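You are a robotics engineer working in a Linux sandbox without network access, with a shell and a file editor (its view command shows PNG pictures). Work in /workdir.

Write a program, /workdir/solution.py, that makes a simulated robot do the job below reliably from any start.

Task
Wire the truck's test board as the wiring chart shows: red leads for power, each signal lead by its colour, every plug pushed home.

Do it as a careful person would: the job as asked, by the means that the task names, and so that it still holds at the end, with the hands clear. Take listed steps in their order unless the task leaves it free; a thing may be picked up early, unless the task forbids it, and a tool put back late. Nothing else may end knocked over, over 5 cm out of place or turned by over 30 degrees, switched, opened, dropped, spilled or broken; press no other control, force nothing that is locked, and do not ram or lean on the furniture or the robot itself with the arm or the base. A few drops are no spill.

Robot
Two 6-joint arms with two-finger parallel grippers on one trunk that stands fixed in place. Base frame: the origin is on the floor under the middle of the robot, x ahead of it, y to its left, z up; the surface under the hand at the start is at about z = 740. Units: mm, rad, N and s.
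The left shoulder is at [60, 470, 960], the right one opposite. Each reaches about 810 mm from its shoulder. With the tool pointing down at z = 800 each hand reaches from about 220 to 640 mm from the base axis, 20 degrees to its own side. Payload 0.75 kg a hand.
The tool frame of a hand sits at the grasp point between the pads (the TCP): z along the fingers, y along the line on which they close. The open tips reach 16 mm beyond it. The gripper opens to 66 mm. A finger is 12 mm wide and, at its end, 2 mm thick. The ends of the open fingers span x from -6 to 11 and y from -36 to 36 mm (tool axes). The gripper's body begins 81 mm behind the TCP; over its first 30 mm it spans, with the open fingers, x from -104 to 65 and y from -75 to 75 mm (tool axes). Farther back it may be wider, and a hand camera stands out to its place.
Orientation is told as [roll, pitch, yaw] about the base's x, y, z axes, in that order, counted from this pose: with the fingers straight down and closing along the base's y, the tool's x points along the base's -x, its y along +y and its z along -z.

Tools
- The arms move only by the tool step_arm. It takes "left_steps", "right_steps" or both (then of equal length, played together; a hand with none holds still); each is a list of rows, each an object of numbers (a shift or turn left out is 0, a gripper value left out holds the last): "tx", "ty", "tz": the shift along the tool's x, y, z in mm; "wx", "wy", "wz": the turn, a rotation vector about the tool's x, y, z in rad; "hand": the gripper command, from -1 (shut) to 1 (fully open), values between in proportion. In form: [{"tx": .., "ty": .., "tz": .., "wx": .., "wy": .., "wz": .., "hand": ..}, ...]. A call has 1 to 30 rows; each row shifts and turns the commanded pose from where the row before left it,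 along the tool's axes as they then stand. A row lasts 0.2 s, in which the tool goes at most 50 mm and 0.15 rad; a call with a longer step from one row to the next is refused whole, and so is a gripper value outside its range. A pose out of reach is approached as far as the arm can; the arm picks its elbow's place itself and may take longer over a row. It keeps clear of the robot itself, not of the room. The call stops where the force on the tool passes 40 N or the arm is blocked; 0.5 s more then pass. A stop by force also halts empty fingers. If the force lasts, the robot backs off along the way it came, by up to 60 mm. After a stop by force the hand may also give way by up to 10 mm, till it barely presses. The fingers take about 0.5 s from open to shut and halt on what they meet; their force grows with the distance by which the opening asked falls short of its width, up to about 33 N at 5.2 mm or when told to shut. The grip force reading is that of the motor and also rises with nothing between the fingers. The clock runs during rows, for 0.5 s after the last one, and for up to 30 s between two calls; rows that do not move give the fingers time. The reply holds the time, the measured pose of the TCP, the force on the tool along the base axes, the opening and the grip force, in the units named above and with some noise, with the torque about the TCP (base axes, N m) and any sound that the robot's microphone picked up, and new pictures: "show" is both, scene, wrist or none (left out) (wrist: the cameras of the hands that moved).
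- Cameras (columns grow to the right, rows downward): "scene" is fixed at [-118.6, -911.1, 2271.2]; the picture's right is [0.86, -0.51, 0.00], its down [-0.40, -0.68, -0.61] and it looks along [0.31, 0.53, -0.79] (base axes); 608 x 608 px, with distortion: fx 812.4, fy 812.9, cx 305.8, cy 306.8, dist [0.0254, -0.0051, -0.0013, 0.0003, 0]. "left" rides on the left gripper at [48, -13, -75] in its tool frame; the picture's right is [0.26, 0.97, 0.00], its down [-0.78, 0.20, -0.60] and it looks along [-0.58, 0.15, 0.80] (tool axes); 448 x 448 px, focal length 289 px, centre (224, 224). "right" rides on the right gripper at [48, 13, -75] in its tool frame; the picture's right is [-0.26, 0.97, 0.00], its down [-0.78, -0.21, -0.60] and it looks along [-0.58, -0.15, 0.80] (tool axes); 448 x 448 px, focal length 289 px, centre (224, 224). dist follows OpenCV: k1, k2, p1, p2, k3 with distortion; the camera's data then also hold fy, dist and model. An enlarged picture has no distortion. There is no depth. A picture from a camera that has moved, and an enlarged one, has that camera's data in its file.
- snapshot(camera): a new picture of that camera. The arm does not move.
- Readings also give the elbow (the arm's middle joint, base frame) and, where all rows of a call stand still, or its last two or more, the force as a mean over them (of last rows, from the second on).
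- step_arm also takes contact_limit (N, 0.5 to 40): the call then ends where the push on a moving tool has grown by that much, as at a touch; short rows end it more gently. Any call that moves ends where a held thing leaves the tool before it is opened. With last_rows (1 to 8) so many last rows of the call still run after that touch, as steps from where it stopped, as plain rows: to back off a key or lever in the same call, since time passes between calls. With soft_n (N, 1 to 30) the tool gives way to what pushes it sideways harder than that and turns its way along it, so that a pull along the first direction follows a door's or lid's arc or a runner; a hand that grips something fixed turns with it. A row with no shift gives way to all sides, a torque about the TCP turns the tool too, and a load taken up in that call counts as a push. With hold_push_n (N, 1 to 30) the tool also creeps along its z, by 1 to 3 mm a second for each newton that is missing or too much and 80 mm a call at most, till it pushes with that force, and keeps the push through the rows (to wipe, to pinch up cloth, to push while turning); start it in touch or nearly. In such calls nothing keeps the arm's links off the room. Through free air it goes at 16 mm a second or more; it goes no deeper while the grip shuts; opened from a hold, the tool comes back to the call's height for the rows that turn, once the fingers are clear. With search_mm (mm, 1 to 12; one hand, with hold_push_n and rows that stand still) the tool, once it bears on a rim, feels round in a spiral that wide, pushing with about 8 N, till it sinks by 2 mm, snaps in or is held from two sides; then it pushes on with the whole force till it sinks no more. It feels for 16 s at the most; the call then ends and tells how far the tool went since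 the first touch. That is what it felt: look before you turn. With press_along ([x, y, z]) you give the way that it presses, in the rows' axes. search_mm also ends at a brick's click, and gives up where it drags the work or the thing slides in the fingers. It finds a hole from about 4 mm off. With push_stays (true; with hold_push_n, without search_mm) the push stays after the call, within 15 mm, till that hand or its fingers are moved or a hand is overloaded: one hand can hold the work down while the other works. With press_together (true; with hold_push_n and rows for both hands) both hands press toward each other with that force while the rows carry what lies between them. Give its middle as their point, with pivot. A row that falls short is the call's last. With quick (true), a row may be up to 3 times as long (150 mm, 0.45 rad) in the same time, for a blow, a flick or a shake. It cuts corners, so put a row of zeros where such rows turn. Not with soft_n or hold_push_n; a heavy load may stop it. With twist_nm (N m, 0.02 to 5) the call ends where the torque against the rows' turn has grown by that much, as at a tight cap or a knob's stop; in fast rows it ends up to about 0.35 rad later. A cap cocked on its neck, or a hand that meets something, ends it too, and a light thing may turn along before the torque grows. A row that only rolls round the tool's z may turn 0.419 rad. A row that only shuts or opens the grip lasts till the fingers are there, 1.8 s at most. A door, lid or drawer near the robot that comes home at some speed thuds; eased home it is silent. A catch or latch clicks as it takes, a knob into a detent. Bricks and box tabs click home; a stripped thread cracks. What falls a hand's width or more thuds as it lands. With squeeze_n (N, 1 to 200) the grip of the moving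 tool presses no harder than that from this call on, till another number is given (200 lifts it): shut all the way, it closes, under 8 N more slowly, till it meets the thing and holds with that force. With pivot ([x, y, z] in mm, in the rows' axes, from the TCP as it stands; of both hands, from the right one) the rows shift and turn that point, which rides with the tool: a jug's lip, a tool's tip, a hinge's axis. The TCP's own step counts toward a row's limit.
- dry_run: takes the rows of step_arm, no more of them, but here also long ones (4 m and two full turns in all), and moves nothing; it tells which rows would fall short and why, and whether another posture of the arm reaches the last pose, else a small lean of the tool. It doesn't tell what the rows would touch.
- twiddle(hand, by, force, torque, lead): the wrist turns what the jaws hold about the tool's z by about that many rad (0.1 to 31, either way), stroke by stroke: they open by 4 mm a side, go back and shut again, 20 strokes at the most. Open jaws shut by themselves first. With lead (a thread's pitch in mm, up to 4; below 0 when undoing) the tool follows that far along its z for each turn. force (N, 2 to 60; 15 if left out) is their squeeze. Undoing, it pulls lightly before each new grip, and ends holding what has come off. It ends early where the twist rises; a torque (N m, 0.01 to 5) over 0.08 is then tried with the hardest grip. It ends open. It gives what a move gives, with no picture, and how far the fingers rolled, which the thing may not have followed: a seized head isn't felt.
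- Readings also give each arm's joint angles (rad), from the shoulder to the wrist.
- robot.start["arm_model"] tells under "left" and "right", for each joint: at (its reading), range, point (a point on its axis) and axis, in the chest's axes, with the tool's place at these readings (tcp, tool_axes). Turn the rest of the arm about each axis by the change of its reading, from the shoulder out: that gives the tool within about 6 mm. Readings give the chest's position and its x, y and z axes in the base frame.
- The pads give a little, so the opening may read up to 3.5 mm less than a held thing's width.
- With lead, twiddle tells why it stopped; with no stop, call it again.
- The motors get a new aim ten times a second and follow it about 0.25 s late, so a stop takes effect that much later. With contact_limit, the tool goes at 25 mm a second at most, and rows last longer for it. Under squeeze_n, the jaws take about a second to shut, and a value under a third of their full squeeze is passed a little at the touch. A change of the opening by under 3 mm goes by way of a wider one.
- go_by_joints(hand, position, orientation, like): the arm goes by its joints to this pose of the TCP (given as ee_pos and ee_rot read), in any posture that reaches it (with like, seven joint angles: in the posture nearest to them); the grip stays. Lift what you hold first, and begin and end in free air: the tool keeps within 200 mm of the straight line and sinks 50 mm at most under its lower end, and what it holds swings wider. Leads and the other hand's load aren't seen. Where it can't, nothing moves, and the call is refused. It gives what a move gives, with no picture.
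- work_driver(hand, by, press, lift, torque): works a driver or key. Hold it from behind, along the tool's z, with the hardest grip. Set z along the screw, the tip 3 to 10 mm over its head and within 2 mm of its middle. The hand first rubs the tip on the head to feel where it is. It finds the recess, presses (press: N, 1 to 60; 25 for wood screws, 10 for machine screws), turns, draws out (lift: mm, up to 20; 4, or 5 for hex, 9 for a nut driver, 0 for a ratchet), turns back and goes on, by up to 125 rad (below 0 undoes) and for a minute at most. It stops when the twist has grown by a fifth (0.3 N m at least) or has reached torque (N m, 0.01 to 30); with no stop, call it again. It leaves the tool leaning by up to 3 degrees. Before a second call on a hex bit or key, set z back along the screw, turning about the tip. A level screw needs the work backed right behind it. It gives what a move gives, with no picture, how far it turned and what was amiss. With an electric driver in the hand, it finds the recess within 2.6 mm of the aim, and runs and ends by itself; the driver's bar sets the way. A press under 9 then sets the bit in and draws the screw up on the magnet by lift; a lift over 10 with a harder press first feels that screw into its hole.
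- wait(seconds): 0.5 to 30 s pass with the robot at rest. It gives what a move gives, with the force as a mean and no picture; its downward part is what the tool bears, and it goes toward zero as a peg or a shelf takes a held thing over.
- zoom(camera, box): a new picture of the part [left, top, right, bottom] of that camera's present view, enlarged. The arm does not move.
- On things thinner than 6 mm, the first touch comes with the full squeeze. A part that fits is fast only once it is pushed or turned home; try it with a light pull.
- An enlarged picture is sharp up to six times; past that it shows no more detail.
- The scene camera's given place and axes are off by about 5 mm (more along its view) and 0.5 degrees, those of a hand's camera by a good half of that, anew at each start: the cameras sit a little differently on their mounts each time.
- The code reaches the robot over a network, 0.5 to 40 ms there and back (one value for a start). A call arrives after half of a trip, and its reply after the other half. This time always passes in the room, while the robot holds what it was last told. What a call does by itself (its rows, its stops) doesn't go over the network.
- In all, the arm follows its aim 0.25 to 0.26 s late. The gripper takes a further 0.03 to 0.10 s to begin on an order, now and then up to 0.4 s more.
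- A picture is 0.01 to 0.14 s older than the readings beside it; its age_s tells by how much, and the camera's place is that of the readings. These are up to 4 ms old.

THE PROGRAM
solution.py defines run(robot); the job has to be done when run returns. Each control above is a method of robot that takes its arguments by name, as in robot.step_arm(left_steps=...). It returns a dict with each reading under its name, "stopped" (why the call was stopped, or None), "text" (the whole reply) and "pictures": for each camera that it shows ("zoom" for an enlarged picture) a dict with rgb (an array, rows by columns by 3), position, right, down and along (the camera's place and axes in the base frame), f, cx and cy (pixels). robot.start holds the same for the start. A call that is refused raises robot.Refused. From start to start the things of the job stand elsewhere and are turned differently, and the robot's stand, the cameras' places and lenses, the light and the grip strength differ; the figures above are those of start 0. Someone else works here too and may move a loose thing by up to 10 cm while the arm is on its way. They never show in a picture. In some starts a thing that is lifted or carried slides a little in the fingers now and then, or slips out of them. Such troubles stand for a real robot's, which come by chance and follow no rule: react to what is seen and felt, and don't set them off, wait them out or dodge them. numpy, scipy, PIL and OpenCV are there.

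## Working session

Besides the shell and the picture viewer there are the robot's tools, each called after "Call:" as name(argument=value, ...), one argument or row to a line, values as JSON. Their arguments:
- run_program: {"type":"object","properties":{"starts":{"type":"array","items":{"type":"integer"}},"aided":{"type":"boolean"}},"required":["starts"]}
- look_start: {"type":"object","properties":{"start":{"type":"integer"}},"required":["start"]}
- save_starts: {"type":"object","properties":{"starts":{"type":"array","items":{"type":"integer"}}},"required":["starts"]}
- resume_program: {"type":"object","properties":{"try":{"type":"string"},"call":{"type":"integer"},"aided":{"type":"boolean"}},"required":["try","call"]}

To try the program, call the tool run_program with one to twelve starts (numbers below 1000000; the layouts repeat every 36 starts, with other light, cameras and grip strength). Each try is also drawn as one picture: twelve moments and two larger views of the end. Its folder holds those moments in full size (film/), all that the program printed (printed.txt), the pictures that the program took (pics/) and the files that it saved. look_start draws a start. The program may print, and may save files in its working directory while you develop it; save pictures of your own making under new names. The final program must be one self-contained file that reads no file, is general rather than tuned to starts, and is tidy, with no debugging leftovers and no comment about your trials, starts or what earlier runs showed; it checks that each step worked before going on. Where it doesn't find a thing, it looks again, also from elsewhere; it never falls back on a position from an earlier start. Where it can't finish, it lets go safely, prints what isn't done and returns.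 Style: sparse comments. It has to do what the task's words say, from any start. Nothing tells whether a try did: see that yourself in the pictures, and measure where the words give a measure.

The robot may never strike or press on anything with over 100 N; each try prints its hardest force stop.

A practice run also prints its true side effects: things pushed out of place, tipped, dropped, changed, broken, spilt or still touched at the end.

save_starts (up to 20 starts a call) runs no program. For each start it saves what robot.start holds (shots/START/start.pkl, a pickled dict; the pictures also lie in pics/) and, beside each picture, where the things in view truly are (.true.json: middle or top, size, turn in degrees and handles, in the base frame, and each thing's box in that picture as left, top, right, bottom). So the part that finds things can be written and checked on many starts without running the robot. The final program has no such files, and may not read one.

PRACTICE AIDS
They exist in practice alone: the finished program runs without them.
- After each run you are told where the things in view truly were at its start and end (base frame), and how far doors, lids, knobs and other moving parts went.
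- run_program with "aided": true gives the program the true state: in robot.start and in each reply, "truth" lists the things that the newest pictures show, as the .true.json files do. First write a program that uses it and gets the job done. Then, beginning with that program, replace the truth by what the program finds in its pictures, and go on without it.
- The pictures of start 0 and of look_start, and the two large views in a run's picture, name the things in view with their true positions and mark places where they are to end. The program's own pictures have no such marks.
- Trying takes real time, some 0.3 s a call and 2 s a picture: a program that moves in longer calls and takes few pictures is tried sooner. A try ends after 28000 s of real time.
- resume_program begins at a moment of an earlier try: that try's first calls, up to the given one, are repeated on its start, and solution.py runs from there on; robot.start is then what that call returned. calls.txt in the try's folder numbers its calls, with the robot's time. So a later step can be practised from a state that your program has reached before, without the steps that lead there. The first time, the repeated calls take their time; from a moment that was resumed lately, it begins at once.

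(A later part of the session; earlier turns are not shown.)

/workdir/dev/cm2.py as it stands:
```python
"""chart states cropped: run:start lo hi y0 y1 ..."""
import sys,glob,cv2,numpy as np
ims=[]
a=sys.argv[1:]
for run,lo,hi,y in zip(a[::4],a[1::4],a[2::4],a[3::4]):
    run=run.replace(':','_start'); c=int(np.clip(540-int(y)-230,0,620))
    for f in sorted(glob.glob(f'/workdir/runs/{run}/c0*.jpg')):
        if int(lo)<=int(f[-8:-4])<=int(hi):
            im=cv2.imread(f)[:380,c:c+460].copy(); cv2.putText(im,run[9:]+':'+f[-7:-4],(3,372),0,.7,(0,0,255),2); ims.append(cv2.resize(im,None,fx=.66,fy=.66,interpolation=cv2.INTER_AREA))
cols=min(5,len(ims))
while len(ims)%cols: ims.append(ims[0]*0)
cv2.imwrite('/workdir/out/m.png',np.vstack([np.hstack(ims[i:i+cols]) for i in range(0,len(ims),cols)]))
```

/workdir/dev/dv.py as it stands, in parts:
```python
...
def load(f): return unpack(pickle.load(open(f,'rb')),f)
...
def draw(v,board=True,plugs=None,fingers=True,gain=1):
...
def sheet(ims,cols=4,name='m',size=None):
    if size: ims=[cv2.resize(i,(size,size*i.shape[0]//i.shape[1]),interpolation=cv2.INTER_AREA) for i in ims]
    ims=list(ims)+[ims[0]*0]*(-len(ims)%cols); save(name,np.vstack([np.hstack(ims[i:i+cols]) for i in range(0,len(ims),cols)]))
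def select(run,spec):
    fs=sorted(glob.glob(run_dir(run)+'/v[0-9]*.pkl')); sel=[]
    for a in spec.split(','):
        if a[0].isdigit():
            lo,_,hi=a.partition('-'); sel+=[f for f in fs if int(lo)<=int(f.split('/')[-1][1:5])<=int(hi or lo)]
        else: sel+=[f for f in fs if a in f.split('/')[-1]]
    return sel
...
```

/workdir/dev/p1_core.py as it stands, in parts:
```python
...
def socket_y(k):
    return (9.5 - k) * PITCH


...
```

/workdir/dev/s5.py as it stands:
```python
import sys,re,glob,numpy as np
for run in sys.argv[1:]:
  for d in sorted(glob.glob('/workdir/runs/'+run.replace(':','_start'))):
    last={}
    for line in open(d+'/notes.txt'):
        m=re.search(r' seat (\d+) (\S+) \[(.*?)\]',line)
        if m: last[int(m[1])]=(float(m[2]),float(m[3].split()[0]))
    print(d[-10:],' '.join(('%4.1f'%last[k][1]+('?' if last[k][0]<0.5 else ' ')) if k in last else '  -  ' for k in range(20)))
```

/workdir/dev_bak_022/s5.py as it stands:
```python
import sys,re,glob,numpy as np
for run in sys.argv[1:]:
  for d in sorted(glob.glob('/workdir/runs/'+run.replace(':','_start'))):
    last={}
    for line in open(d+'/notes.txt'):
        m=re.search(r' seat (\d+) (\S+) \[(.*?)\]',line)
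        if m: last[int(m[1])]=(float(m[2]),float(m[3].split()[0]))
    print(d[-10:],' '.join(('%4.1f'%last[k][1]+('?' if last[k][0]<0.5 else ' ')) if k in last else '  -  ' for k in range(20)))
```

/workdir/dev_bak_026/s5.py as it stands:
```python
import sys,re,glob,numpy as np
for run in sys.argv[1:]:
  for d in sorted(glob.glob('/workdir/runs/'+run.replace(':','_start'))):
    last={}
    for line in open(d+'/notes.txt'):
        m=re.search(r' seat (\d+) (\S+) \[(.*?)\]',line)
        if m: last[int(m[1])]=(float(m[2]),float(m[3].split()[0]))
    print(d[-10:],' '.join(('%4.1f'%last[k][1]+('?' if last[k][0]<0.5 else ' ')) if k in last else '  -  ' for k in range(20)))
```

Call:
run_program(
  starts=[12,13,20,21,22,23,24,25,26,27,28,29],
)

```text
start 12: the program ran to its end; ended at 1121 s after 774 calls; force stops 1, the hardest at 40 N; side effects: none; picture: runs/027_start12/film.png
truly, at the start (base frame, mm): red power lead middle [292.0, 409.0, 743.0]; power plug middle [358.0, 477.0, 744.0], turned -57.0 degrees; power plug middle [381.0, 442.0, 744.0], turned -57.0 degrees; red power lead middle [442.0, 352.0, 743.0]; power plug middle [533.0, 381.0, 744.0], turned -85.0 degrees; power plug middle [536.0, 339.0, 744.0], turned -85.0 degrees; red power lead middle [473.0, 123.0, 743.0]; power plug middle [539.0, 186.0, 744.0], turned -51.0 degrees; power plug middle [566.0, 154.0, 744.0], turned -51.0 degrees; red power lead middle [415.0, 240.0, 743.0]; power plug middle [500.0, 282.0, 744.0], turned -76.0 degrees; power plug middle [510.0, 242.0, 744.0], turned -76.0 degrees; red power lead middle [447.0, 33.0, 744.0]; power plug middle [511.0, 104.0, 744.0], turned -55.0 degrees; power plug middle [535.0, 69.0, 744.0], turned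 -55.0 degrees; black signal lead middle [463.0, -149.0, 742.0]
truly, at the end (base frame, mm): red power lead middle [486.0, 424.0, 759.0]; power plug middle [574.0, 489.0, 772.0], turned -90.0 degrees; power plug middle [574.0, 363.0, 772.0], turned -90.0 degrees; red power lead middle [484.0, 363.0, 758.0]; power plug middle [574.0, 405.0, 772.0], turned -90.0 degrees; power plug middle [574.0, 321.0, 772.0], turned -90.0 degrees; red power lead middle [485.0, 204.0, 758.0]; power plug middle [574.0, 237.0, 772.0], turned -90.0 degrees; power plug middle [574.0, 153.0, 772.0], turned -90.0 degrees; red power lead middle [498.0, 368.0, 760.0]; power plug middle [574.0, 447.0, 772.0], turned -90.0 degrees; power plug middle [574.0, 279.0, 772.0], turned -90.0 degrees; red power lead middle [484.0, 154.0, 759.0]; power plug middle [574.0, 195.0, 772.0], turned -90.0 degrees; power plug middle [574.0, 111.0, 772.0], turned -90.0 degrees; black signal lead middle [489.0, 18.0, 754.0]
real 1089 s, cpu 102 s, sim 1121 s, 774 calls, home 20

start 13: the program ran to its end; ended at 1103 s after 773 calls; force stops 0; side effects: none; picture: runs/027_start13/film.png
truly, at the start (base frame, mm): red power lead middle [405.0, 267.0, 743.0]; power plug middle [489.0, 312.0, 744.0], turned -75.0 degrees; power plug middle [500.0, 271.0, 744.0], turned -75.0 degrees; red power lead middle [472.0, 150.0, 743.0]; power plug middle [539.0, 123.0, 744.0], turned -91.0 degrees; power plug middle [539.0, 81.0, 744.0], turned -91.0 degrees; red power lead middle [370.0, 87.0, 743.0]; power plug middle [454.0, 131.0, 744.0], turned -75.0 degrees; power plug middle [465.0, 91.0, 744.0], turned -75.0 degrees; red power lead middle [399.0, 11.0, 743.0]; power plug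 middle [490.0, 38.0, 744.0], turned -86.0 degrees; power plug middle [493.0, -4.0, 744.0], turned -86.0 degrees; red power lead middle [365.0, -86.0, 743.0]; power plug middle [452.0, -49.0, 744.0], turned -80.0 degrees; power plug middle [460.0, -90.0, 744.0], turned -80.0 degrees; black signal lead middle [366.0, -335.0, 743.0]
truly, at the end (base frame, mm): red power lead middle [486.0, 226.0, 759.0]; power plug middle [574.0, 289.0, 772.0], turned -90.0 degrees; power plug middle [574.0, 163.0, 772.0], turned -90.0 degrees; red power lead middle [498.0, 175.0, 757.0]; power plug middle [574.0, 247.0, 771.0], turned -90.0 degrees; power plug middle [574.0, 79.0, 772.0], turned -90.0 degrees; red power lead middle [484.0, 164.0, 757.0]; power plug middle [574.0, 205.0, 772.0], turned -90.0 degrees; power plug middle [574.0, 121.0, 772.0], turned -90.0 degrees; red power lead middle [484.0, -3.0, 760.0]; power plug middle [575.0, 37.0, 772.0], turned -90.0 degrees; power plug middle [575.0, -47.0, 772.0], turned -90.0 degrees; red power lead middle [484.0, -47.0, 758.0]; power plug middle [574.0, -5.0, 772.0], turned -90.0 degrees; power plug middle [575.0, -89.0, 772.0], turned -90.0 degrees; black signal lead middle [487.0, -193.0, 755.0]
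real 1027 s, cpu 102 s, sim 1103 s, 773 calls, home 20

start 20: the program ran to its end; ended at 1169 s after 803 calls; force stops 1, the hardest at 40 N; side effects: none; picture: runs/027_start20/film.png
truly, at the start (base frame, mm): red power lead middle [450.0, 321.0, 743.0]; power plug middle [538.0, 315.0, 744.0], turned -93.0 degrees; power plug middle [536.0, 273.0, 744.0], turned -93.0 degrees; red power lead middle [329.0, 282.0, 743.0]; power plug middle [422.0, 298.0, 744.0], turned -93.0 degrees; power plug middle [420.0, 256.0, 744.0], turned -93.0 degrees; red power lead middle [396.0, 239.0, 743.0]; power plug middle [482.0, 269.0, 744.0], turned -77.0 degrees; power plug middle [492.0, 228.0, 744.0], turned -77.0 degrees; red power lead middle [463.0, 190.0, 743.0]; power plug middle [561.0, 198.0, 744.0], turned -111.0 degrees; power plug middle [545.0, 159.0, 744.0], turned -111.0 degrees; red power lead middle [402.0, 10.0, 743.0]; power plug middle [497.0, 18.0, 744.0], turned -99.0 degrees; power plug middle [490.0, -24.0, 745.0], turned -99.0 degrees; black signal lead middle [471.0, -140.0, 742.0]
truly, at the end (base frame, mm): red power lead middle [489.0, 387.0, 757.0]; power plug middle [575.0, 313.0, 772.0], turned -90.0 degrees; red power lead middle [484.0, 314.0, 759.0]; power plug middle [575.0, 355.0, 772.0], turned -90.0 degrees; power plug middle [575.0, 271.0, 772.0], turned -90.0 degrees; red power lead middle [492.0, 317.0, 761.0]; power plug middle [575.0, 397.0, 772.0], turned -90.0 degrees; power plug middle [575.0, 229.0, 772.0], turned -90.0 degrees; red power lead middle [486.0, 131.0, 758.0]; power plug middle [574.0, 187.0, 772.0], turned -90.0 degrees; red power lead middle [484.0, 103.0, 759.0]; black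 signal lead middle [487.0, -43.0, 754.0]; purple signal lead middle [484.0, -40.0, 758.0]; purple signal plug middle [577.0, -65.0, 772.0], turned -90.0 degrees; blue signal lead middle [514.0, -233.0, 774.0]; blue signal plug middle [577.0, -149.0, 772.0], turned -90.0 degrees
real 1174 s, cpu 114 s, sim 1169 s, 803 calls, home 20

start 21: the program ran to its end; ended at 1357 s after 886 calls; force stops 0; side effects: none; picture: runs/027_start21/film.png
truly, at the start (base frame, mm): red power lead middle [282.0, 382.0, 743.0]; power plug middle [373.0, 410.0, 744.0], turned -85.0 degrees; power plug middle [376.0, 368.0, 744.0], turned -85.0 degrees; red power lead middle [403.0, 306.0, 743.0]; power plug middle [498.0, 297.0, 744.0], turned -82.0 degrees; red power lead middle [409.0, 193.0, 743.0]; power plug middle [496.0, 233.0, 744.0], turned -78.0 degrees; power plug middle [504.0, 192.0, 744.0], turned -78.0 degrees; red power lead middle [332.0, 134.0, 743.0]; power plug middle [424.0, 157.0, 744.0], turned -84.0 degrees; power plug middle [425.0, 119.0, 744.0], turned -88.0 degrees; red power lead middle [293.0, 53.0, 743.0]; power plug middle [387.0, 39.0, 745.0], turned -112.0 degrees; power plug middle [372.0, -1.0, 744.0], turned -111.0 degrees; black signal lead middle [286.0, -197.0, 742.0]; black signal plug middle [384.0, -191.0, 745.0], turned -99.0 degrees
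truly, at the end (base frame, mm): red power lead middle [434.0, 260.0, 760.0]; power plug middle [525.0, 305.0, 772.0], turned -90.0 degrees; power plug middle [524.0, 221.0, 772.0], turned -90.0 degrees; red power lead middle [437.0, 326.0, 758.0]; power plug middle [525.0, 389.0, 772.0], turned -90.0 degrees; power plug middle [525.0, 263.0, 772.0], turned -90.0 degrees; red power lead middle [441.0, 263.0, 760.0]; power plug middle [525.0, 347.0, 772.0], turned -90.0 degrees; red power lead middle [434.0, 95.0, 758.0]; power plug middle [525.0, 137.0, 772.0], turned -90.0 degrees; power plug middle [524.0, 53.0, 772.0], turned -90.0 degrees; red power lead middle [435.0, 54.0, 760.0]; power plug middle [525.0, 95.0, 772.0], turned -90.0 degrees; power plug middle [524.0, 11.0, 771.0], turned -91.0 degrees; black signal lead middle [437.0, -93.0, 756.0]; black signal plug middle [527.0, -31.0, 772.0], turned -90.0 degrees
real 1318 s, cpu 154 s, sim 1357 s, 886 calls, home 20

start 22: the program ran to its end; ended at 1130 s after 773 calls; force stops 0; side effects: none; picture: runs/027_start22/film.png
truly, at the start (base frame, mm): red power lead middle [471.0, 340.0, 745.0]; power plug middle [547.0, 397.0, 744.0], turned -67.0 degrees; power plug middle [563.0, 358.0, 744.0], turned -67.0 degrees; red power lead middle [402.0, 435.0, 743.0]; power plug middle [489.0, 396.0, 744.0], turned -127.0 degrees; power plug middle [463.0, 362.0, 744.0], turned -127.0 degrees; red power lead middle [476.0, 237.0, 743.0]; power plug middle [559.0, 204.0, 744.0], turned -112.0 degrees; red power lead middle [339.0, 172.0, 744.0]; power plug middle [419.0, 231.0, 744.0], turned -65.0 degrees; power plug middle [427.0, 193.0, 745.0], turned -61.0 degrees; red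 power lead middle [347.0, 114.0, 745.0]; power plug middle [433.0, 142.0, 744.0], turned -88.0 degrees; power plug middle [445.0, 105.0, 745.0], turned -84.0 degrees; black signal lead middle [439.0, -149.0, 743.0]; black signal plug middle [535.0, -111.0, 745.0], turned -79.0 degrees
truly, at the end (base frame, mm): red power lead middle [491.0, 363.0, 761.0]; power plug middle [574.0, 447.0, 772.0], turned -90.0 degrees; power plug middle [574.0, 279.0, 772.0], turned -90.0 degrees; red power lead middle [484.0, 362.0, 758.0]; power plug middle [574.0, 405.0, 772.0], turned -90.0 degrees; power plug middle [574.0, 321.0, 772.0], turned -90.0 degrees; red power lead middle [488.0, 436.0, 759.0]; power plug middle [574.0, 489.0, 772.0], turned -90.0 degrees; power plug middle [574.0, 363.0, 772.0], turned -90.0 degrees; red power lead middle [484.0, 194.0, 758.0]; power plug middle [574.0, 237.0, 772.0], turned -90.0 degrees; power plug middle [574.0, 153.0, 772.0], turned -90.0 degrees; red power lead middle [484.0, 154.0, 759.0]; power plug middle [574.0, 195.0, 772.0], turned -90.0 degrees; power plug middle [574.0, 111.0, 772.0], turned -90.0 degrees; black signal lead middle [488.0, 9.0, 754.0]
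real 1114 s, cpu 108 s, sim 1130 s, 773 calls, home 20

start 23: the program ran to its end; ended at 1141 s after 768 calls; force stops 0; side effects: none; picture: runs/027_start23/film.png
truly, at the start (base frame, mm): red power lead middle [366.0, 397.0, 743.0]; power plug middle [451.0, 440.0, 744.0], turned -76.0 degrees; power plug middle [461.0, 400.0, 744.0], turned -76.0 degrees; red power lead middle [474.0, 281.0, 743.0]; power plug middle [547.0, 254.0, 744.0], turned -95.0 degrees; power plug middle [543.0, 212.0, 744.0], turned -95.0 degrees; red power lead middle [353.0, 217.0, 743.0]; power plug middle [427.0, 278.0, 744.0], turned -64.0 degrees; power plug middle [446.0, 240.0, 744.0], turned -64.0 degrees; red power lead middle [366.0, 145.0, 743.0]; power plug middle [448.0, 193.0, 744.0], turned -73.0 degrees; power plug middle [461.0, 153.0, 744.0], turned -73.0 degrees; red power lead middle [474.0, 82.0, 743.0]; power plug middle [546.0, 144.0, 744.0], turned -62.0 degrees; power plug middle [565.0, 107.0, 744.0], turned -62.0 degrees; black signal lead middle [273.0, -130.0, 742.0]
truly, at the end (base frame, mm): red power lead middle [487.0, 376.0, 758.0]; power plug middle [575.0, 439.0, 772.0], turned -90.0 degrees; power plug middle [575.0, 313.0, 772.0], turned -90.0 degrees; red power lead middle [495.0, 324.0, 758.0]; power plug middle [575.0, 397.0, 772.0], turned -90.0 degrees; power plug middle [575.0, 229.0, 772.0], turned -90.0 degrees; red power lead middle [484.0, 313.0, 759.0]; power plug middle [574.0, 355.0, 772.0], turned -90.0 degrees; power plug middle [575.0, 271.0, 772.0], turned -90.0 degrees; red power lead middle [484.0, 145.0, 758.0]; power plug middle [575.0, 187.0, 772.0], turned -90.0 degrees; power plug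 middle [575.0, 103.0, 772.0], turned -90.0 degrees; red power lead middle [484.0, 103.0, 759.0]; power plug middle [575.0, 145.0, 772.0], turned -90.0 degrees; power plug middle [575.0, 61.0, 772.0], turned -90.0 degrees; black signal lead middle [512.0, -24.0, 768.0]
real 1112 s, cpu 117 s, sim 1141 s, 768 calls, home 20

start 24: the program ran to its end; ended at 1297 s after 902 calls; force stops 0; side effects: none; picture: runs/027_start24/film.png
truly, at the start (base frame, mm): red power lead middle [375.0, 393.0, 743.0]; power plug middle [470.0, 403.0, 744.0], turned -97.0 degrees; power plug middle [465.0, 362.0, 744.0], turned -97.0 degrees; red power lead middle [346.0, 256.0, 744.0]; power plug middle [426.0, 308.0, 744.0], turned -70.0 degrees; power plug middle [440.0, 266.0, 745.0], turned -70.0 degrees; red power lead middle [418.0, 231.0, 743.0]; power plug middle [511.0, 210.0, 744.0], turned -116.0 degrees; power plug middle [493.0, 172.0, 744.0], turned -116.0 degrees; red power lead middle [320.0, 107.0, 743.0]; power plug middle [413.0, 130.0, 744.0], turned -89.0 degrees; power plug middle [413.0, 88.0, 744.0], turned -89.0 degrees; red power lead middle [304.0, -3.0, 743.0]; power plug middle [388.0, 43.0, 744.0], turned -74.0 degrees; power plug middle [399.0, 3.0, 744.0], turned -74.0 degrees; black signal lead middle [286.0, -229.0, 742.0]
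truly, at the end (base frame, mm): red power lead middle [437.0, 326.0, 758.0]; power plug middle [525.0, 389.0, 772.0], turned -90.0 degrees; power plug middle [524.0, 263.0, 772.0], turned -90.0 degrees; red power lead middle [434.0, 263.0, 759.0]; power plug middle [524.0, 305.0, 772.0], turned -90.0 degrees; power plug middle [525.0, 221.0, 772.0], turned -90.0 degrees; red power lead middle [442.0, 263.0, 757.0]; power plug middle [525.0, 347.0, 772.0], turned -90.0 degrees; power plug middle [524.0, 179.0, 772.0], turned -90.0 degrees; red power lead middle [434.0, 95.0, 757.0]; power plug middle [524.0, 137.0, 771.0], turned -90.0 degrees; power plug middle [525.0, 53.0, 772.0], turned -90.0 degrees; red power lead middle [434.0, 54.0, 759.0]; power plug middle [524.0, 95.0, 772.0], turned -90.0 degrees; power plug middle [524.0, 11.0, 772.0], turned -90.0 degrees; black signal lead middle [437.0, -99.0, 758.0]
real 1244 s, cpu 123 s, sim 1297 s, 902 calls, home 20

start 25: the program ran to its end; ended at 1153 s after 796 calls; force stops 0; side effects: none; picture: runs/027_start25/film.png
truly, at the start (base frame, mm): red power lead middle [392.0, 327.0, 743.0]; power plug middle [486.0, 341.0, 744.0], turned -94.0 degrees; power plug middle [483.0, 299.0, 744.0], turned -94.0 degrees; red power lead middle [421.0, 227.0, 743.0]; power plug middle [513.0, 250.0, 744.0], turned -89.0 degrees; power plug middle [514.0, 208.0, 744.0], turned -89.0 degrees; red power lead middle [459.0, 120.0, 743.0]; power plug middle [554.0, 124.0, 744.0], turned -100.0 degrees; power plug middle [546.0, 82.0, 744.0], turned -100.0 degrees; red power lead middle [450.0, 36.0, 743.0]; power plug middle [545.0, 31.0, 744.0], turned -106.0 degrees; power plug middle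 [534.0, -10.0, 744.0], turned -106.0 degrees; red power lead middle [458.0, -93.0, 743.0]; power plug middle [546.0, -58.0, 744.0], turned -81.0 degrees; power plug middle [552.0, -100.0, 744.0], turned -81.0 degrees; black signal lead middle [341.0, -266.0, 742.0]
truly, at the end (base frame, mm): red power lead middle [484.0, -6.0, 760.0]; power plug middle [575.0, 37.0, 772.0], turned -90.0 degrees; power plug middle [575.0, -47.0, 772.0], turned -90.0 degrees; red power lead middle [487.0, 226.0, 758.0]; power plug middle [574.0, 289.0, 772.0], turned -90.0 degrees; power plug middle [574.0, 163.0, 772.0], turned -90.0 degrees; red power lead middle [484.0, 163.0, 758.0]; power plug middle [574.0, 205.0, 772.0], turned -90.0 degrees; power plug middle [574.0, 121.0, 772.0], turned -90.0 degrees; red power lead middle [491.0, 164.0, 762.0]; power plug middle [574.0, 247.0, 772.0], turned -90.0 degrees; power plug middle [574.0, 79.0, 772.0], turned -90.0 degrees; red power lead middle [484.0, -47.0, 759.0]; power plug middle [574.0, -5.0, 772.0], turned -90.0 degrees; black signal plug middle [577.0, -257.0, 772.0], turned -90.0 degrees; blue signal lead middle [490.0, -356.0, 758.0]
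real 1137 s, cpu 106 s, sim 1154 s, 796 calls, home 20

start 26: the program ran to its end; ended at 1020 s after 700 calls; force stops 0; side effects: none; picture: runs/027_start26/film.png
truly, at the start (base frame, mm): red power lead middle [332.0, 311.0, 743.0]; power plug middle [398.0, 380.0, 744.0], turned -56.0 degrees; power plug middle [421.0, 345.0, 744.0], turned -56.0 degrees; red power lead middle [371.0, 253.0, 743.0]; power plug middle [454.0, 299.0, 744.0], turned -74.0 degrees; power plug middle [466.0, 259.0, 744.0], turned -74.0 degrees; red power lead middle [415.0, 191.0, 743.0]; power plug middle [506.0, 219.0, 744.0], turned -86.0 degrees; power plug middle [509.0, 177.0, 744.0], turned -86.0 degrees; red power lead middle [401.0, 91.0, 743.0]; power plug middle [484.0, 140.0, 744.0], turned -73.0 degrees; power plug middle [494.0, 99.0, 744.0], turned -70.0 degrees; red power lead middle [347.0, 35.0, 744.0]; power plug middle [441.0, 56.0, 745.0], turned -89.0 degrees; power plug middle [439.0, 14.0, 744.0], turned -90.0 degrees; black signal lead middle [433.0, -162.0, 746.0]
truly, at the end (base frame, mm): red power lead middle [434.0, 55.0, 760.0]; power plug middle [525.0, 95.0, 772.0], turned -90.0 degrees; power plug middle [524.0, 11.0, 772.0], turned -91.0 degrees; red power lead middle [437.0, 326.0, 758.0]; power plug middle [525.0, 389.0, 772.0], turned -90.0 degrees; power plug middle [525.0, 263.0, 772.0], turned -90.0 degrees; red power lead middle [441.0, 263.0, 760.0]; power plug middle [525.0, 347.0, 772.0], turned -90.0 degrees; power plug middle [525.0, 179.0, 772.0], turned -90.0 degrees; red power lead middle [434.0, 263.0, 761.0]; power plug middle [525.0, 305.0, 772.0], turned -90.0 degrees; power plug middle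 [525.0, 221.0, 772.0], turned -90.0 degrees; red power lead middle [434.0, 95.0, 758.0]; power plug middle [524.0, 53.0, 772.0], turned -90.0 degrees; black signal lead middle [440.0, -97.0, 761.0]; black signal plug middle [527.0, -31.0, 772.0], turned -89.0 degrees
real 998 s, cpu 103 s, sim 1020 s, 700 calls, home 20

start 27: the program ran to its end; ended at 1033 s after 724 calls; force stops 0; side effects: none; picture: runs/027_start27/film.png
truly, at the start (base frame, mm): red power lead middle [427.0, 256.0, 743.0]; power plug middle [516.0, 258.0, 744.0], turned -90.0 degrees; power plug middle [516.0, 216.0, 744.0], turned -90.0 degrees; red power lead middle [374.0, 333.0, 743.0]; power plug middle [468.0, 340.0, 744.0], turned -99.0 degrees; power plug middle [462.0, 298.0, 744.0], turned -99.0 degrees; red power lead middle [280.0, 246.0, 743.0]; power plug middle [372.0, 223.0, 744.0], turned -117.0 degrees; power plug middle [353.0, 185.0, 744.0], turned -117.0 degrees; red power lead middle [363.0, 213.0, 747.0]; power plug middle [456.0, 222.0, 744.0], turned -98.0 degrees; power plug middle [451.0, 180.0, 744.0], turned -98.0 degrees; red power lead middle [376.0, 105.0, 743.0]; power plug middle [470.0, 119.0, 744.0], turned -95.0 degrees; power plug middle [467.0, 77.0, 744.0], turned -95.0 degrees; black signal lead middle [430.0, -135.0, 745.0]
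truly, at the end (base frame, mm): red power lead middle [438.0, 336.0, 761.0]; power plug middle [525.0, 389.0, 772.0], turned -90.0 degrees; power plug middle [524.0, 263.0, 772.0], turned -91.0 degrees; red power lead middle [442.0, 263.0, 757.0]; power plug middle [525.0, 347.0, 772.0], turned -90.0 degrees; power plug middle [524.0, 179.0, 772.0], turned -90.0 degrees; red power lead middle [434.0, 264.0, 758.0]; power plug middle [524.0, 305.0, 772.0], turned -90.0 degrees; power plug middle [525.0, 221.0, 772.0], turned -90.0 degrees; red power lead middle [434.0, 52.0, 761.0]; power plug middle [524.0, 95.0, 772.0], turned -90.0 degrees; power plug middle [524.0, 11.0, 772.0], turned -90.0 degrees; red power lead middle [434.0, 95.0, 757.0]; power plug middle [524.0, 137.0, 772.0], turned -90.0 degrees; power plug middle [524.0, 53.0, 772.0], turned -90.0 degrees; black signal lead middle [445.0, -114.0, 753.0]
real 995 s, cpu 93 s, sim 1033 s, 724 calls, home 20

start 28: the program ran to its end; ended at 1480 s after 1028 calls; force stops 0; side effects: none; picture: runs/027_start28/film.png
truly, at the start (base frame, mm): red power lead middle [448.0, 182.0, 743.0]; power plug middle [533.0, 225.0, 744.0], turned -76.0 degrees; power plug middle [543.0, 185.0, 744.0], turned -76.0 degrees; red power lead middle [310.0, 260.0, 743.0]; power plug middle [405.0, 255.0, 744.0], turned -106.0 degrees; power plug middle [394.0, 214.0, 744.0], turned -106.0 degrees; red power lead middle [367.0, 154.0, 744.0]; power plug middle [457.0, 186.0, 745.0], turned -83.0 degrees; power plug middle [462.0, 145.0, 744.0], turned -83.0 degrees; red power lead middle [409.0, 74.0, 744.0]; power plug middle [504.0, 83.0, 745.0], turned -98.0 degrees; power plug middle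 [497.0, 42.0, 745.0], turned -97.0 degrees; red power lead middle [372.0, -29.0, 743.0]; power plug middle [464.0, -2.0, 744.0], turned -88.0 degrees; power plug middle [466.0, -44.0, 744.0], turned -84.0 degrees; black signal lead middle [473.0, -204.0, 742.0]
truly, at the end (base frame, mm): red power lead middle [493.0, 67.0, 764.0]; power plug middle [574.0, 87.0, 772.0], turned -90.0 degrees; power plug middle [574.0, 3.0, 773.0], turned -91.0 degrees; red power lead middle [488.0, 285.0, 760.0]; power plug middle [574.0, 339.0, 772.0], turned -90.0 degrees; power plug middle [574.0, 213.0, 772.0], turned -90.0 degrees; red power lead middle [483.0, 213.0, 762.0]; power plug middle [574.0, 255.0, 772.0], turned -90.0 degrees; power plug middle [574.0, 171.0, 772.0], turned -90.0 degrees; red power lead middle [491.0, 213.0, 761.0]; power plug middle [574.0, 297.0, 772.0], turned -90.0 degrees; power plug middle [574.0, 129.0, 772.0], turned -90.0 degrees; red power lead middle [484.0, 5.0, 761.0]; power plug middle [574.0, 45.0, 773.0], turned -89.0 degrees; power plug middle [574.0, -39.0, 772.0], turned -90.0 degrees; black signal lead middle [486.0, -143.0, 756.0]
real 1456 s, cpu 144 s, sim 1480 s, 1028 calls, home 20

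start 29: the program ran to its end; ended at 915 s after 635 calls; force stops 0; side effects: none; picture: runs/027_start29/film.png
truly, at the start (base frame, mm): red power lead middle [296.0, 337.0, 743.0]; power plug middle [363.0, 403.0, 744.0], turned -61.0 degrees; power plug middle [387.0, 368.0, 744.0], turned -57.0 degrees; red power lead middle [289.0, 299.0, 744.0]; power plug middle [382.0, 322.0, 745.0], turned -86.0 degrees; power plug middle [382.0, 284.0, 744.0], turned -88.0 degrees; red power lead middle [417.0, 172.0, 743.0]; power plug middle [497.0, 158.0, 744.0], turned -89.0 degrees; power plug middle [498.0, 116.0, 744.0], turned -89.0 degrees; red power lead middle [321.0, 90.0, 743.0]; power plug middle [396.0, 149.0, 744.0], turned -65.0 degrees; power plug middle [414.0, 110.0, 744.0], turned -65.0 degrees; red power lead middle [357.0, 27.0, 743.0]; power plug middle [444.0, 66.0, 744.0], turned -79.0 degrees; power plug middle [452.0, 25.0, 744.0], turned -79.0 degrees; black signal lead middle [411.0, -299.0, 742.0]
truly, at the end (base frame, mm): red power lead middle [436.0, 326.0, 761.0]; power plug middle [524.0, 389.0, 772.0], turned -90.0 degrees; power plug middle [525.0, 263.0, 772.0], turned -90.0 degrees; red power lead middle [434.0, 262.0, 758.0]; power plug middle [524.0, 304.0, 772.0], turned -89.0 degrees; power plug middle [525.0, 221.0, 772.0], turned -90.0 degrees; red power lead middle [444.0, 274.0, 766.0]; power plug middle [524.0, 347.0, 774.0], turned -90.0 degrees; power plug middle [525.0, 179.0, 772.0], turned -90.0 degrees; red power lead middle [434.0, 95.0, 760.0]; red power lead middle [434.0, 54.0, 759.0]; black signal lead middle [436.0, -94.0, 759.0]; purple signal lead middle [433.0, -97.0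, 757.0]; purple signal plug middle [527.0, -73.0, 772.0], turned -90.0 degrees; purple signal plug middle [527.0, -115.0, 772.0], turned -90.0 degrees; blue signal lead middle [440.0, -257.0, 763.0]
real 917 s, cpu 89 s, sim 915 s, 635 calls, home 20
```

```bash
cd /workdir/dev; cp -r /workdir/dev /workdir/dev_bak_027; python3 n.py 27 | sed -E 's/[0-9]+ v[0-9]+ [a-z]{3}[0-9]+ \|//g; s/ +/ /g' | cut -c1-900; python3 s5.py '027:*' | cut -c1-200; ls ../runs/027_start29 | grep -v -E '^(v0|c0)'; ls ../runs/027_start29/film
```

```text
== 027_start12
 235 v47 S:blu | 340 v64 S:yel* | 406 v74 movyellow --0 !FORCE | 431 v79 movyellow --0 | 491 v91 S:pur | 532 v95 S:bla | 710 v127 S:gre* | 811 v145 S:bla | 844 v148 S:pur* | 881 v151 pur11 ok2 | 929 v160 pur12 ok2 | 976 v169 S:bla* | 1086 v189 pus1 --1
== 027_start13
24 v5 S:yel* | 63 v8 S:yel* | 100 v11 yel5 ok2 | 326 v55 S:bla | 361 v58 gre18 !NOHOLE | 428 v73 S:blu | 590 v104 S:yel* | 661 v114 yel9 ok2 | 708 v123 S:pur | 879 v155 S:yel | 911 v158 S:yel* | 944 v161 S:yel* | 974 v164 yel8 ok2 | 1066 v183 pus5 --1
== 027_start20
 95 v19 S:blu | 273 v51 S:pur | 307 v54 S:pur | 416 v71 S:yel !FORCE | 449 v74 S:yel* | 553 v91 S:yel* | 614 v101 movyellow --0 | 670 v113 S:bla | 704 v116 S:blu* | 806 v134 S:gre | 877 v145 gre18 !NOHOLEx2 | 916 v154 S:bla* | 1021 v171 S:pur* | 1134 v192 pus4 --1
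== 027_start21
 63 v12 S:yel* | 270 v50 S:yel | 300 v53 S:ora | 337 v56 S:gre | 417 v67 bla13 --6 | 571 v91 S:pur | 750 v123 S:ora* | 853 v140 S:yel | 885 v143 S:yel | 917 v146 S:yel | 947 v149 S:yel | 982 v152 S:yel | 1016 v155 S:yel | 1051 v158 S:blu | 1233 v190 S:yel* | 1310 v201 yel9
== 027_start22
26 v5 S:pur | 135 v22 S:yel* | 174 v26 yel9 ok2 | 329 v56 S:yel | 363 v59 S:yel | 528 v90 S:yel* | 626 v107 S:bla | 657 v110 S:bla | 687 v113 S:gre* | 784 v130 S:blu | 818 v133 S:bla* | 915 v150 S:blu* | 1018 v168 S:pur* | 1082 v179 pur11
== 027_start23
 244 v47 S:yel* | 348 v65 S:pur | 452 v82 S:bla !REACH | 492 v86 S:bla | 605 v104 S:yel* | 706 v121 S:bla | 747 v125 S:blu | 785 v129 S:bla | 881 v146 S:bla* | 942 v156 bla10 --0 | 954 v159 bla10 --0 | 966 v162 movblack --0 | 1027 v174 S:pur* | 1094 v185 pur12
== 027_start24
 177 v33 S:yel* | 209 v36 S:yel* | 380 v68 S:yel* | 416 v71 yel2 --3 !ODD | 487 v83 S:bla | 523 v86 S:pur | 557 v89 S:pur | 658 v106 S:gre* | 690 v109 S:gre* | 793 v126 S:blu* | 896 v144 S:bla* | 997 v161 S:yel* | 1030 v164 yel2 --4 !ODD | 1180 v192 S:pur* | 1250 v203 pur12
== 027_start25
 127 v26 yel4 ok2 | 175 v35 S:pur | 286 v52 S:yel* | 355 v62 yel7 ok3 !NOHOLE | 419 v74 S:yel | 520 v91 S:blu* | 555 v95 S:blu* | 658 v112 S:gre* | 765 v130 S:bla* | 857 v147 S:yel* | 894 v151 S:yel* | 999 v168 S:pur* | 1035 v172 S:pur* | 1108 v183 pur11
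== 027_start26
25 v5 S:yel* | 59 v8 S:yel* | 299 v53 S:pur | 404 v71 S:blu | 512 v89 S:bla | 592 v100 S:gre | 794 v138 S:bla* | 899 v156 S:yel* | 968 v167 yel9
== 027_start27
 171 v33 S:yel* | 207 v36 S:yel* | 240 v39 S:yel* !REACH | 553 v98 S:bla | 588 v101 gre18 ok2 | 672 v117 S:blu* | 772 v134 S:bla* | 881 v151 S:pur* | 997 v172 pus13 --1
== 027_start28
 95 v19 S:yel* | 278 v51 S:pur | 450 v83 S:yel | 481 v86 S:blu | 602 v104 S:yel* | 635 v107 yel7 ok2 | 716 v123 S:yel* | 749 v126 yel1 !HEARD pop | 782 v132 EMPTY 4 | 839 v147 yel4 --0 | 853 v151 unpyellow --0 !HEARD pop | 901 v163 S:yel* | 936 v166 S:yel | 1004 v176 yel8 --0 !BAD GRIP 4.8x2 !HEARD pop | 1028 v182 unpyellow --0 !HEARD pop | 1054 v187 EMPTY 9 | 1111 v201 S:yel | 1178 v212 yel2 ok2 | 1229 v221 S:gre* | 1267 v225 S:gre* | 1364 v242 S:yel* | 1429 v252 yel6
== 027_start29
 105 v19 S:yel | 212 v36 yel3 ok2 | 452 v80 S:pur | 491 v84 S:blu | 594 v102 S:bla | 866 v155 blu14
27_start12  0.5   0.7   0.4   0.4   0.4   0.4   0.1   0.5  -0.1   0.0   2.1   0.9?  1.2   1.3?  0.6   1.5   0.8   0.7   1.0   0.8 
27_start13 -0.2  -0.6   0.3   0.2   0.3   0.4   0.4   0.6   0.3   0.2   1.4   1.0   1.0   2.0?  1.2   1.3   0.6   1.2   1.1   0.8 
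27_start20  0.4   0.1   0.4   0.4   0.5  -0.1  -0.1   0.3   0.2  -0.0   0.6?  1.2   0.8   2.4?  0.8   1.3   0.9   0.4   1.3   0.8 
27_start21  0.4   0.3   0.4  -0.1  -0.1   0.3   0.2   0.5   0.1  -0.6   1.9   0.6   0.8   1.9?  0.9   1.3   1.1   0.8   1.2   0.8 
27_start22  0.5   0.4   0.4   0.4   0.5   0.4  -0.3   0.3   0.3   0.4   2.1   1.2   1.5   2.0?  1.5   1.1   0.7   0.9   1.1   0.7 
27_start23  0.4   0.3   0.5  -0.1   0.4   0.4   0.2   0.3  -0.2  -0.0   1.7?  0.9   0.9   2.1?  1.2   1.0   0.5   0.7   0.9   0.9 
27_start24  0.6   0.4   0.4   0.7   0.5   0.4  -0.9  -0.3   0.4   0.3   1.0   0.9   0.6   1.9?  1.0   0.9   0.9   0.8   1.1?  1.1 
27_start25  0.4   0.2   0.2   0.2  -0.2   0.3  -0.1   0.7   0.0   0.4   1.7   1.0   0.9   1.9?  0.7   1.5   0.9   0.9   0.4   1.0 
27_start26  0.3   0.4   0.3   0.3  -0.0   0.4   0.3   0.2   0.2   0.0   1.2   0.8   0.4   1.9?  0.5   0.8   0.9   0.9   0.8   0.8 
27_start27  0.4   0.3   0.7   0.1   0.4  -0.0  -0.2  -0.1   0.0   0.0   1.5   1.1   0.7   1.3?  0.9   1.3   0.4   0.8   1.2   1.2 
27_start28  0.9   0.1   0.6   0.4   0.3   0.4   0.3   1.1   1.3   0.5   1.7   0.9   0.9   1.1?  1.1   1.4   0.5   0.9   1.3   0.8 
27_start29  0.8   1.6   0.3   0.4   0.3   0.5   0.6   0.1   0.4   0.8   1.9   1.2   1.0   1.8?  1.5   1.1   0.9   1.1   1.3   1.4 
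calls.txt
film
film.png
log.pkl
notes.txt
pics
printed.txt
solution.py
00_0s.png
01_42s.png
02_73s.png
03_114s.png
04_147s.png
05_212s.png
06_270s.png
07_383s.png
08_476s.png
09_673s.png
10_787s.png
11_915s.png
```

```bash
cd /workdir/dev; cat s5.py; cat ../runs/027_start29/printed.txt; python3 - <<'E'
import cv2; print(cv2.imread('/workdir/runs/027_start29/film.png').shape, cv2.imread('/workdir/runs/027_start29/film/11_915s.png').shape)
E
```

```text
import sys,re,glob,numpy as np
for run in sys.argv[1:]:
  for d in sorted(glob.glob('/workdir/runs/'+run.replace(':','_start'))):
    last={}
    for line in open(d+'/notes.txt'):
        m=re.search(r' seat (\d+) (\S+) \[(.*?)\]',line)
        if m: last[int(m[1])]=(float(m[2]),float(m[3].split()[0]))
    print(d[-10:],' '.join(('%4.1f'%last[k][1]+('?' if last[k][0]<0.5 else ' ')) if k in last else '  -  ' for k in range(20)))
real 917 s, cpu 89 s, sim 915 s, 635 calls, home 20
(1000, 1280, 3) (400, 640, 3)
```

View /workdir/runs/027_start29/film.png

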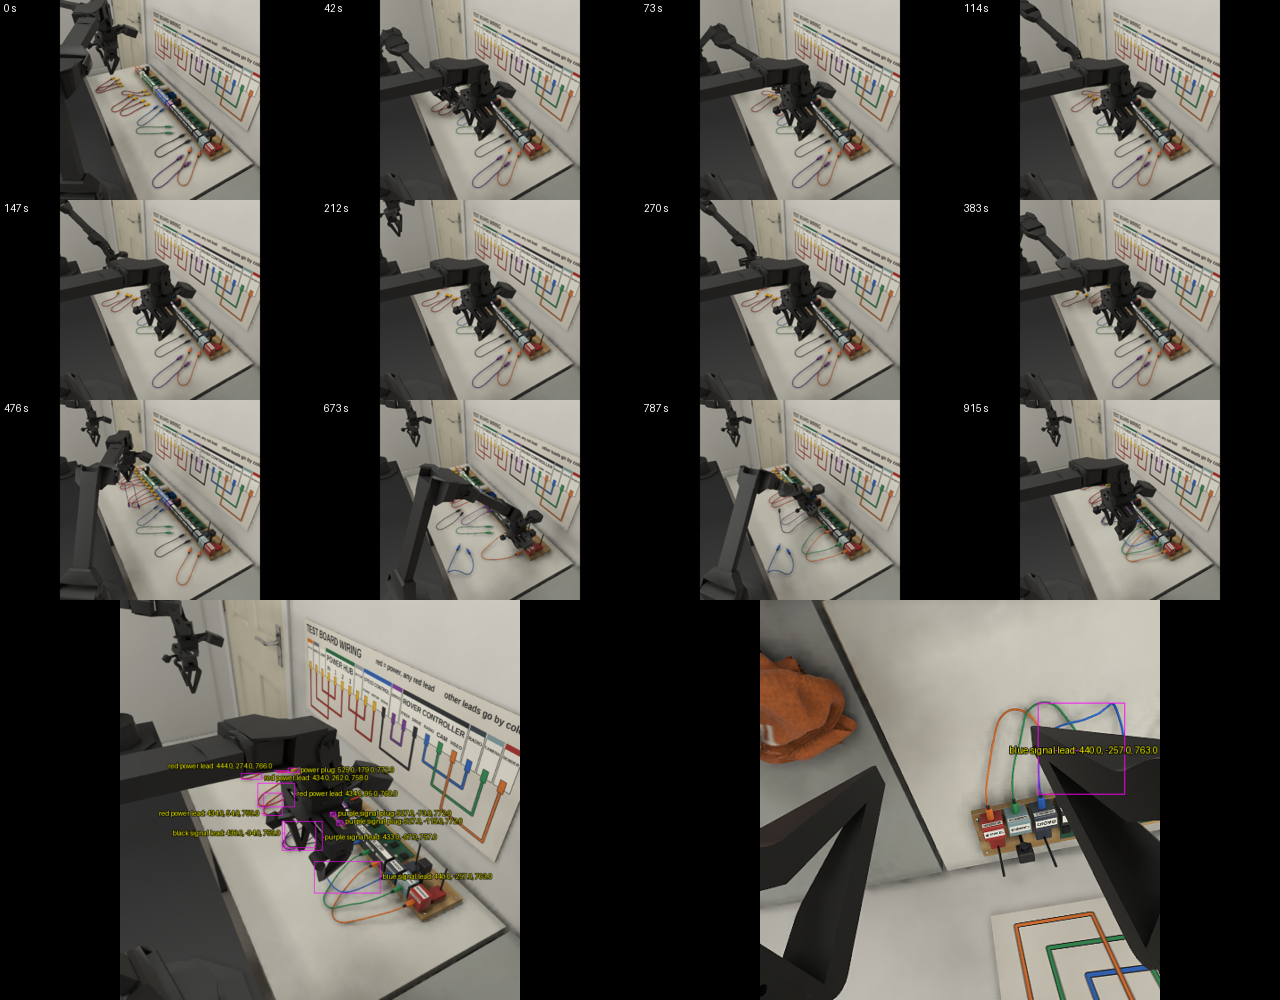

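```bash
cd /workdir/dev; python3 n.py 27:29 | cut -c1-700; grep -n -E ' seat (0|1|2) ' ../runs/027_start29/notes.txt | cut -c1-120; python3 - <<'E'
from dv import *
fs=[f for f in select('27:29','home') if abs(load(f).plugs[0][1][1,3]-socket_y(1))<5]+[f for f in select('27:29','seats') if 1 in load(f).home]
fs+=[f for f in select('27:28','seats') if 8 in load(f).home][-1:]
sheet([draw(load(f),False,[],False,1.25) for f in fs],3); print(fs)
E
```

```text
== 027_start29
26 v5 yel9 | 65 v12 yel7 | 105 v19 S:yel | 138 v22 yel2 | 172 v29 yel4 | 212 v36 yel3 ok2 | 261 v45 yel0 | 297 v52 yel8 | 334 v59 yel6 | 376 v66 yel5 | 413 v73 yel1 | 452 v80 S:pur | 491 v84 S:blu | 527 v88 pur12 | 560 v95 pur11 | 594 v102 S:bla | 631 v106 ora16 | 666 v113 ora19 | 700 v120 gre18 | 731 v127 gre15 | 762 v134 bla13 | 794 v141 bla10 | 827 v148 blu17 | 866 v155 blu14
567: 913 v165   seat 0 0.93 [ 0.8  0.1 -0.1  1.2  0.9  0.9]
568: 913 v165   seat 1 0.93 [ 1.6 -0.2 -0.  -0.4 -0.2 -0.1]
569: 913 v165   seat 2 0.93 [ 0.3 -0.7 -0.1 -2.8  1.1  0.9]
['/workdir/runs/027_start29/v0078_home.pkl', '/workdir/runs/027_start29/v0165_seats.pkl', '/workdir/runs/027_start28/v0260_seats.pkl']
```

View /workdir/out/m.png

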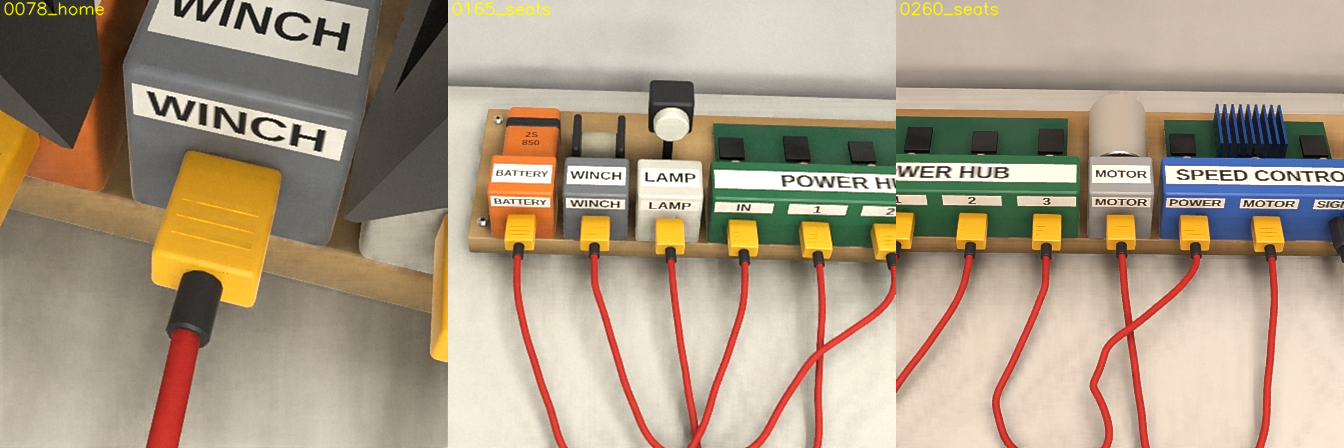

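```bash
cd /workdir/dev; python3 n.py 27:29 413 452 full | grep -E 'held|pre|try|push|firm' | cut -c1-150; python3 - <<'E'
import glob,re,numpy as np
R={0:[],1:[]}
for d in sorted(glob.glob('/workdir/runs/027_start*')):
    L=open(d+'/notes.txt').read().split('\n')
    for i,l in enumerate(L):
        if ' firm ' in l:
            v=[float(x) for x in re.findall(r'-?\d+\.?\d*',l.split('firm')[1])]
            h=[x for x in L[i:i+4] if 'HOME' in x]
            if h: k=int(h[0].split()[-1]); R[k>9].append(v[:9])
for k in R:
    a=np.array(R[k]); print(k,len(a)); print(np.percentile(a,(0,5,50,95,100),axis=0).round(1))
E
```

```text
428 v76 held 0.92 [-4.3 -0.1 16.3] [-2.1 -0.1 -0.6] [0.6 1.3 0.9] 14.8
435 v77 held 0.93 [-4.6 -0 16.2] [-0.2 0.1 -0.1] [-0.6 -3.8 -1 ] 14.8
438 v77 pre [-2.7 -0.7 -0.3]
440 v77 pre [-2.7 -0.5 0.1]
441 v77 try 0 [-0.5 -1.4 0.5] [-5.8 0.7 3.3]
442 v77 push 5 [0.8 -0.6 0.3] [-13.4 2.1 2 ]
443 v77 push 9 [5.3 -0.6 2.6] [-13.3 1 -1.4]
444 v77 push 12 [9.3 -0.5 4.1] [-21.5 2.7 0.2] snap
445 v77 firm [11.2 -0.8 3.9] [-23.4 3 1 ] [0.2 -0.1 -0.5] bias [0 -0.7 1.3]
0 124
[[  5.9  -2.3  -1.3 -32.8 -10.7  -6.   -1.4  -1.3  -1.2]
 [  7.1  -1.8  -0.5 -27.7  -7.4  -3.5  -1.1  -0.9  -0.9]
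 [  8.1  -0.1   0.3 -23.7   4.6  -0.2   0.9  -0.1  -0.5]
 [  9.7   1.1   1.4 -19.5   9.7   3.2   1.6   0.5   0.4]
 [ 11.3   2.3   3.9 -16.2  12.6   6.1   1.8   0.7   0.7]]
1 120
[[ 14.3  -2.1  -1.2 -27.1 -11.5  -4.4  -1.6  -1.2  -0.9]
 [ 14.8  -1.4  -0.6 -25.9  -7.3  -2.8  -1.3  -0.9  -0.4]
 [ 15.5  -0.1   0.6 -22.9  -3.4  -0.2  -0.7  -0.3   0.5]
 [ 17.2   0.9   1.8 -18.9   1.9   2.4   0.3   0.2   0.9]
 [ 17.7   1.7   2.4 -14.6  10.4   5.1   1.2   0.5   1.2]]
```

```bash
cd /workdir/dev; python3 cm2.py 027:28 123 201 250; python3 n.py 27:28 749 790 full | grep -v -E 'sight|seat|leads' | cut -c1-140; python3 n.py 27:28 1004 1030 full | grep -v -E 'sight|seat|leads' | cut -c1-140
```

```text
== 027_start28
749 v125 survey 221 2
749 v126 goal yellow 1 7.1 [] trouble 6.5
749 v126 PLAN yellow 1 [-126 232] -20 deg cost 0.2 left lean 20 [-0 -0 -0] twist -0.0
754 v127 hover [-126.5 231.6 -28.6] [0.4 0.1 -19.8]
756 v128 close 0.89 [-127.1 231.6 -27.6] [0.9 -0.4 -19.6]
758 v128 down [-0.9 -1 1 ] [-4.1 2.5 4.8]
760 v129 held 0.71 [1.5 -0.2 14 ] [0.1 -0.2 -1.1] [-0.8 0.7 0 ] 15.1
763 v129 HEARD pop
765 v130 held 0.63 [1.3 -0 14.7] [-0.2 0.2 0.7] [3.2 -0.5 -0.4] 15.0
765 v130 front [-12.5 -7.3 -3.4] crowd 0.0
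768 v130 pre [-4.1 -0.2 -1.3]
771 v130 pre [-2 -0.6 0.6]
772 v130 try 0 [0.2 -1.1 0.7] [-8.7 1.7 4 ] pop
773 v130 push 5 [1.6 -0.3 0.7] [-10.2 1.6 1.1] pop
774 v130 push 9 [4.8 -0.2 0.6] [-13.4 1.4 -1.6] pop
775 v130 push 12 [7.9 -0.2 0.4] [-23.1 3.3 -1.6] popsnap
776 v130 firm [8.1 -0.3 0.2] [-27.8 3.7 0.2] [0.8 0.3 -0.3] bias [0 -0.3 0.5]
778 v131 HOME 1
782 v132 EMPTY 4
== 027_start28
1004 v175 survey 136 2
1004 v176 goal yellow 8 -186.4 [] trouble 13.6
1004 v176 PLAN yellow 8 [-144 46] -80 deg cost 0.2 left lean 50 [-1.4 -0 -2.9] twist -0.0
1011 v177 hover [-145.3 39.3 -28.6] [8.3 9.6 -82.6]
1013 v178 close 0.56 [-145.7 39.2 -28 ] [0.8 5.5 -89.7]
1015 v178 down [2 -0.5 4.1] [-4.6 3.8 5.3]
1016 v178 BAD GRIP 4.8
1018 v179 down [4 2.3 -2.9] [4.2 -1.4 -0.9]
1020 v179 BAD GRIP 4.8
1028 v180 HEARD pop
1028 v181 survey 121 2
1028 v182 goal yellow 8 -174.9 ['yellow'] trouble 27.6
1028 v182 PLAN unplug yellow [-54.1 41.3] None
```

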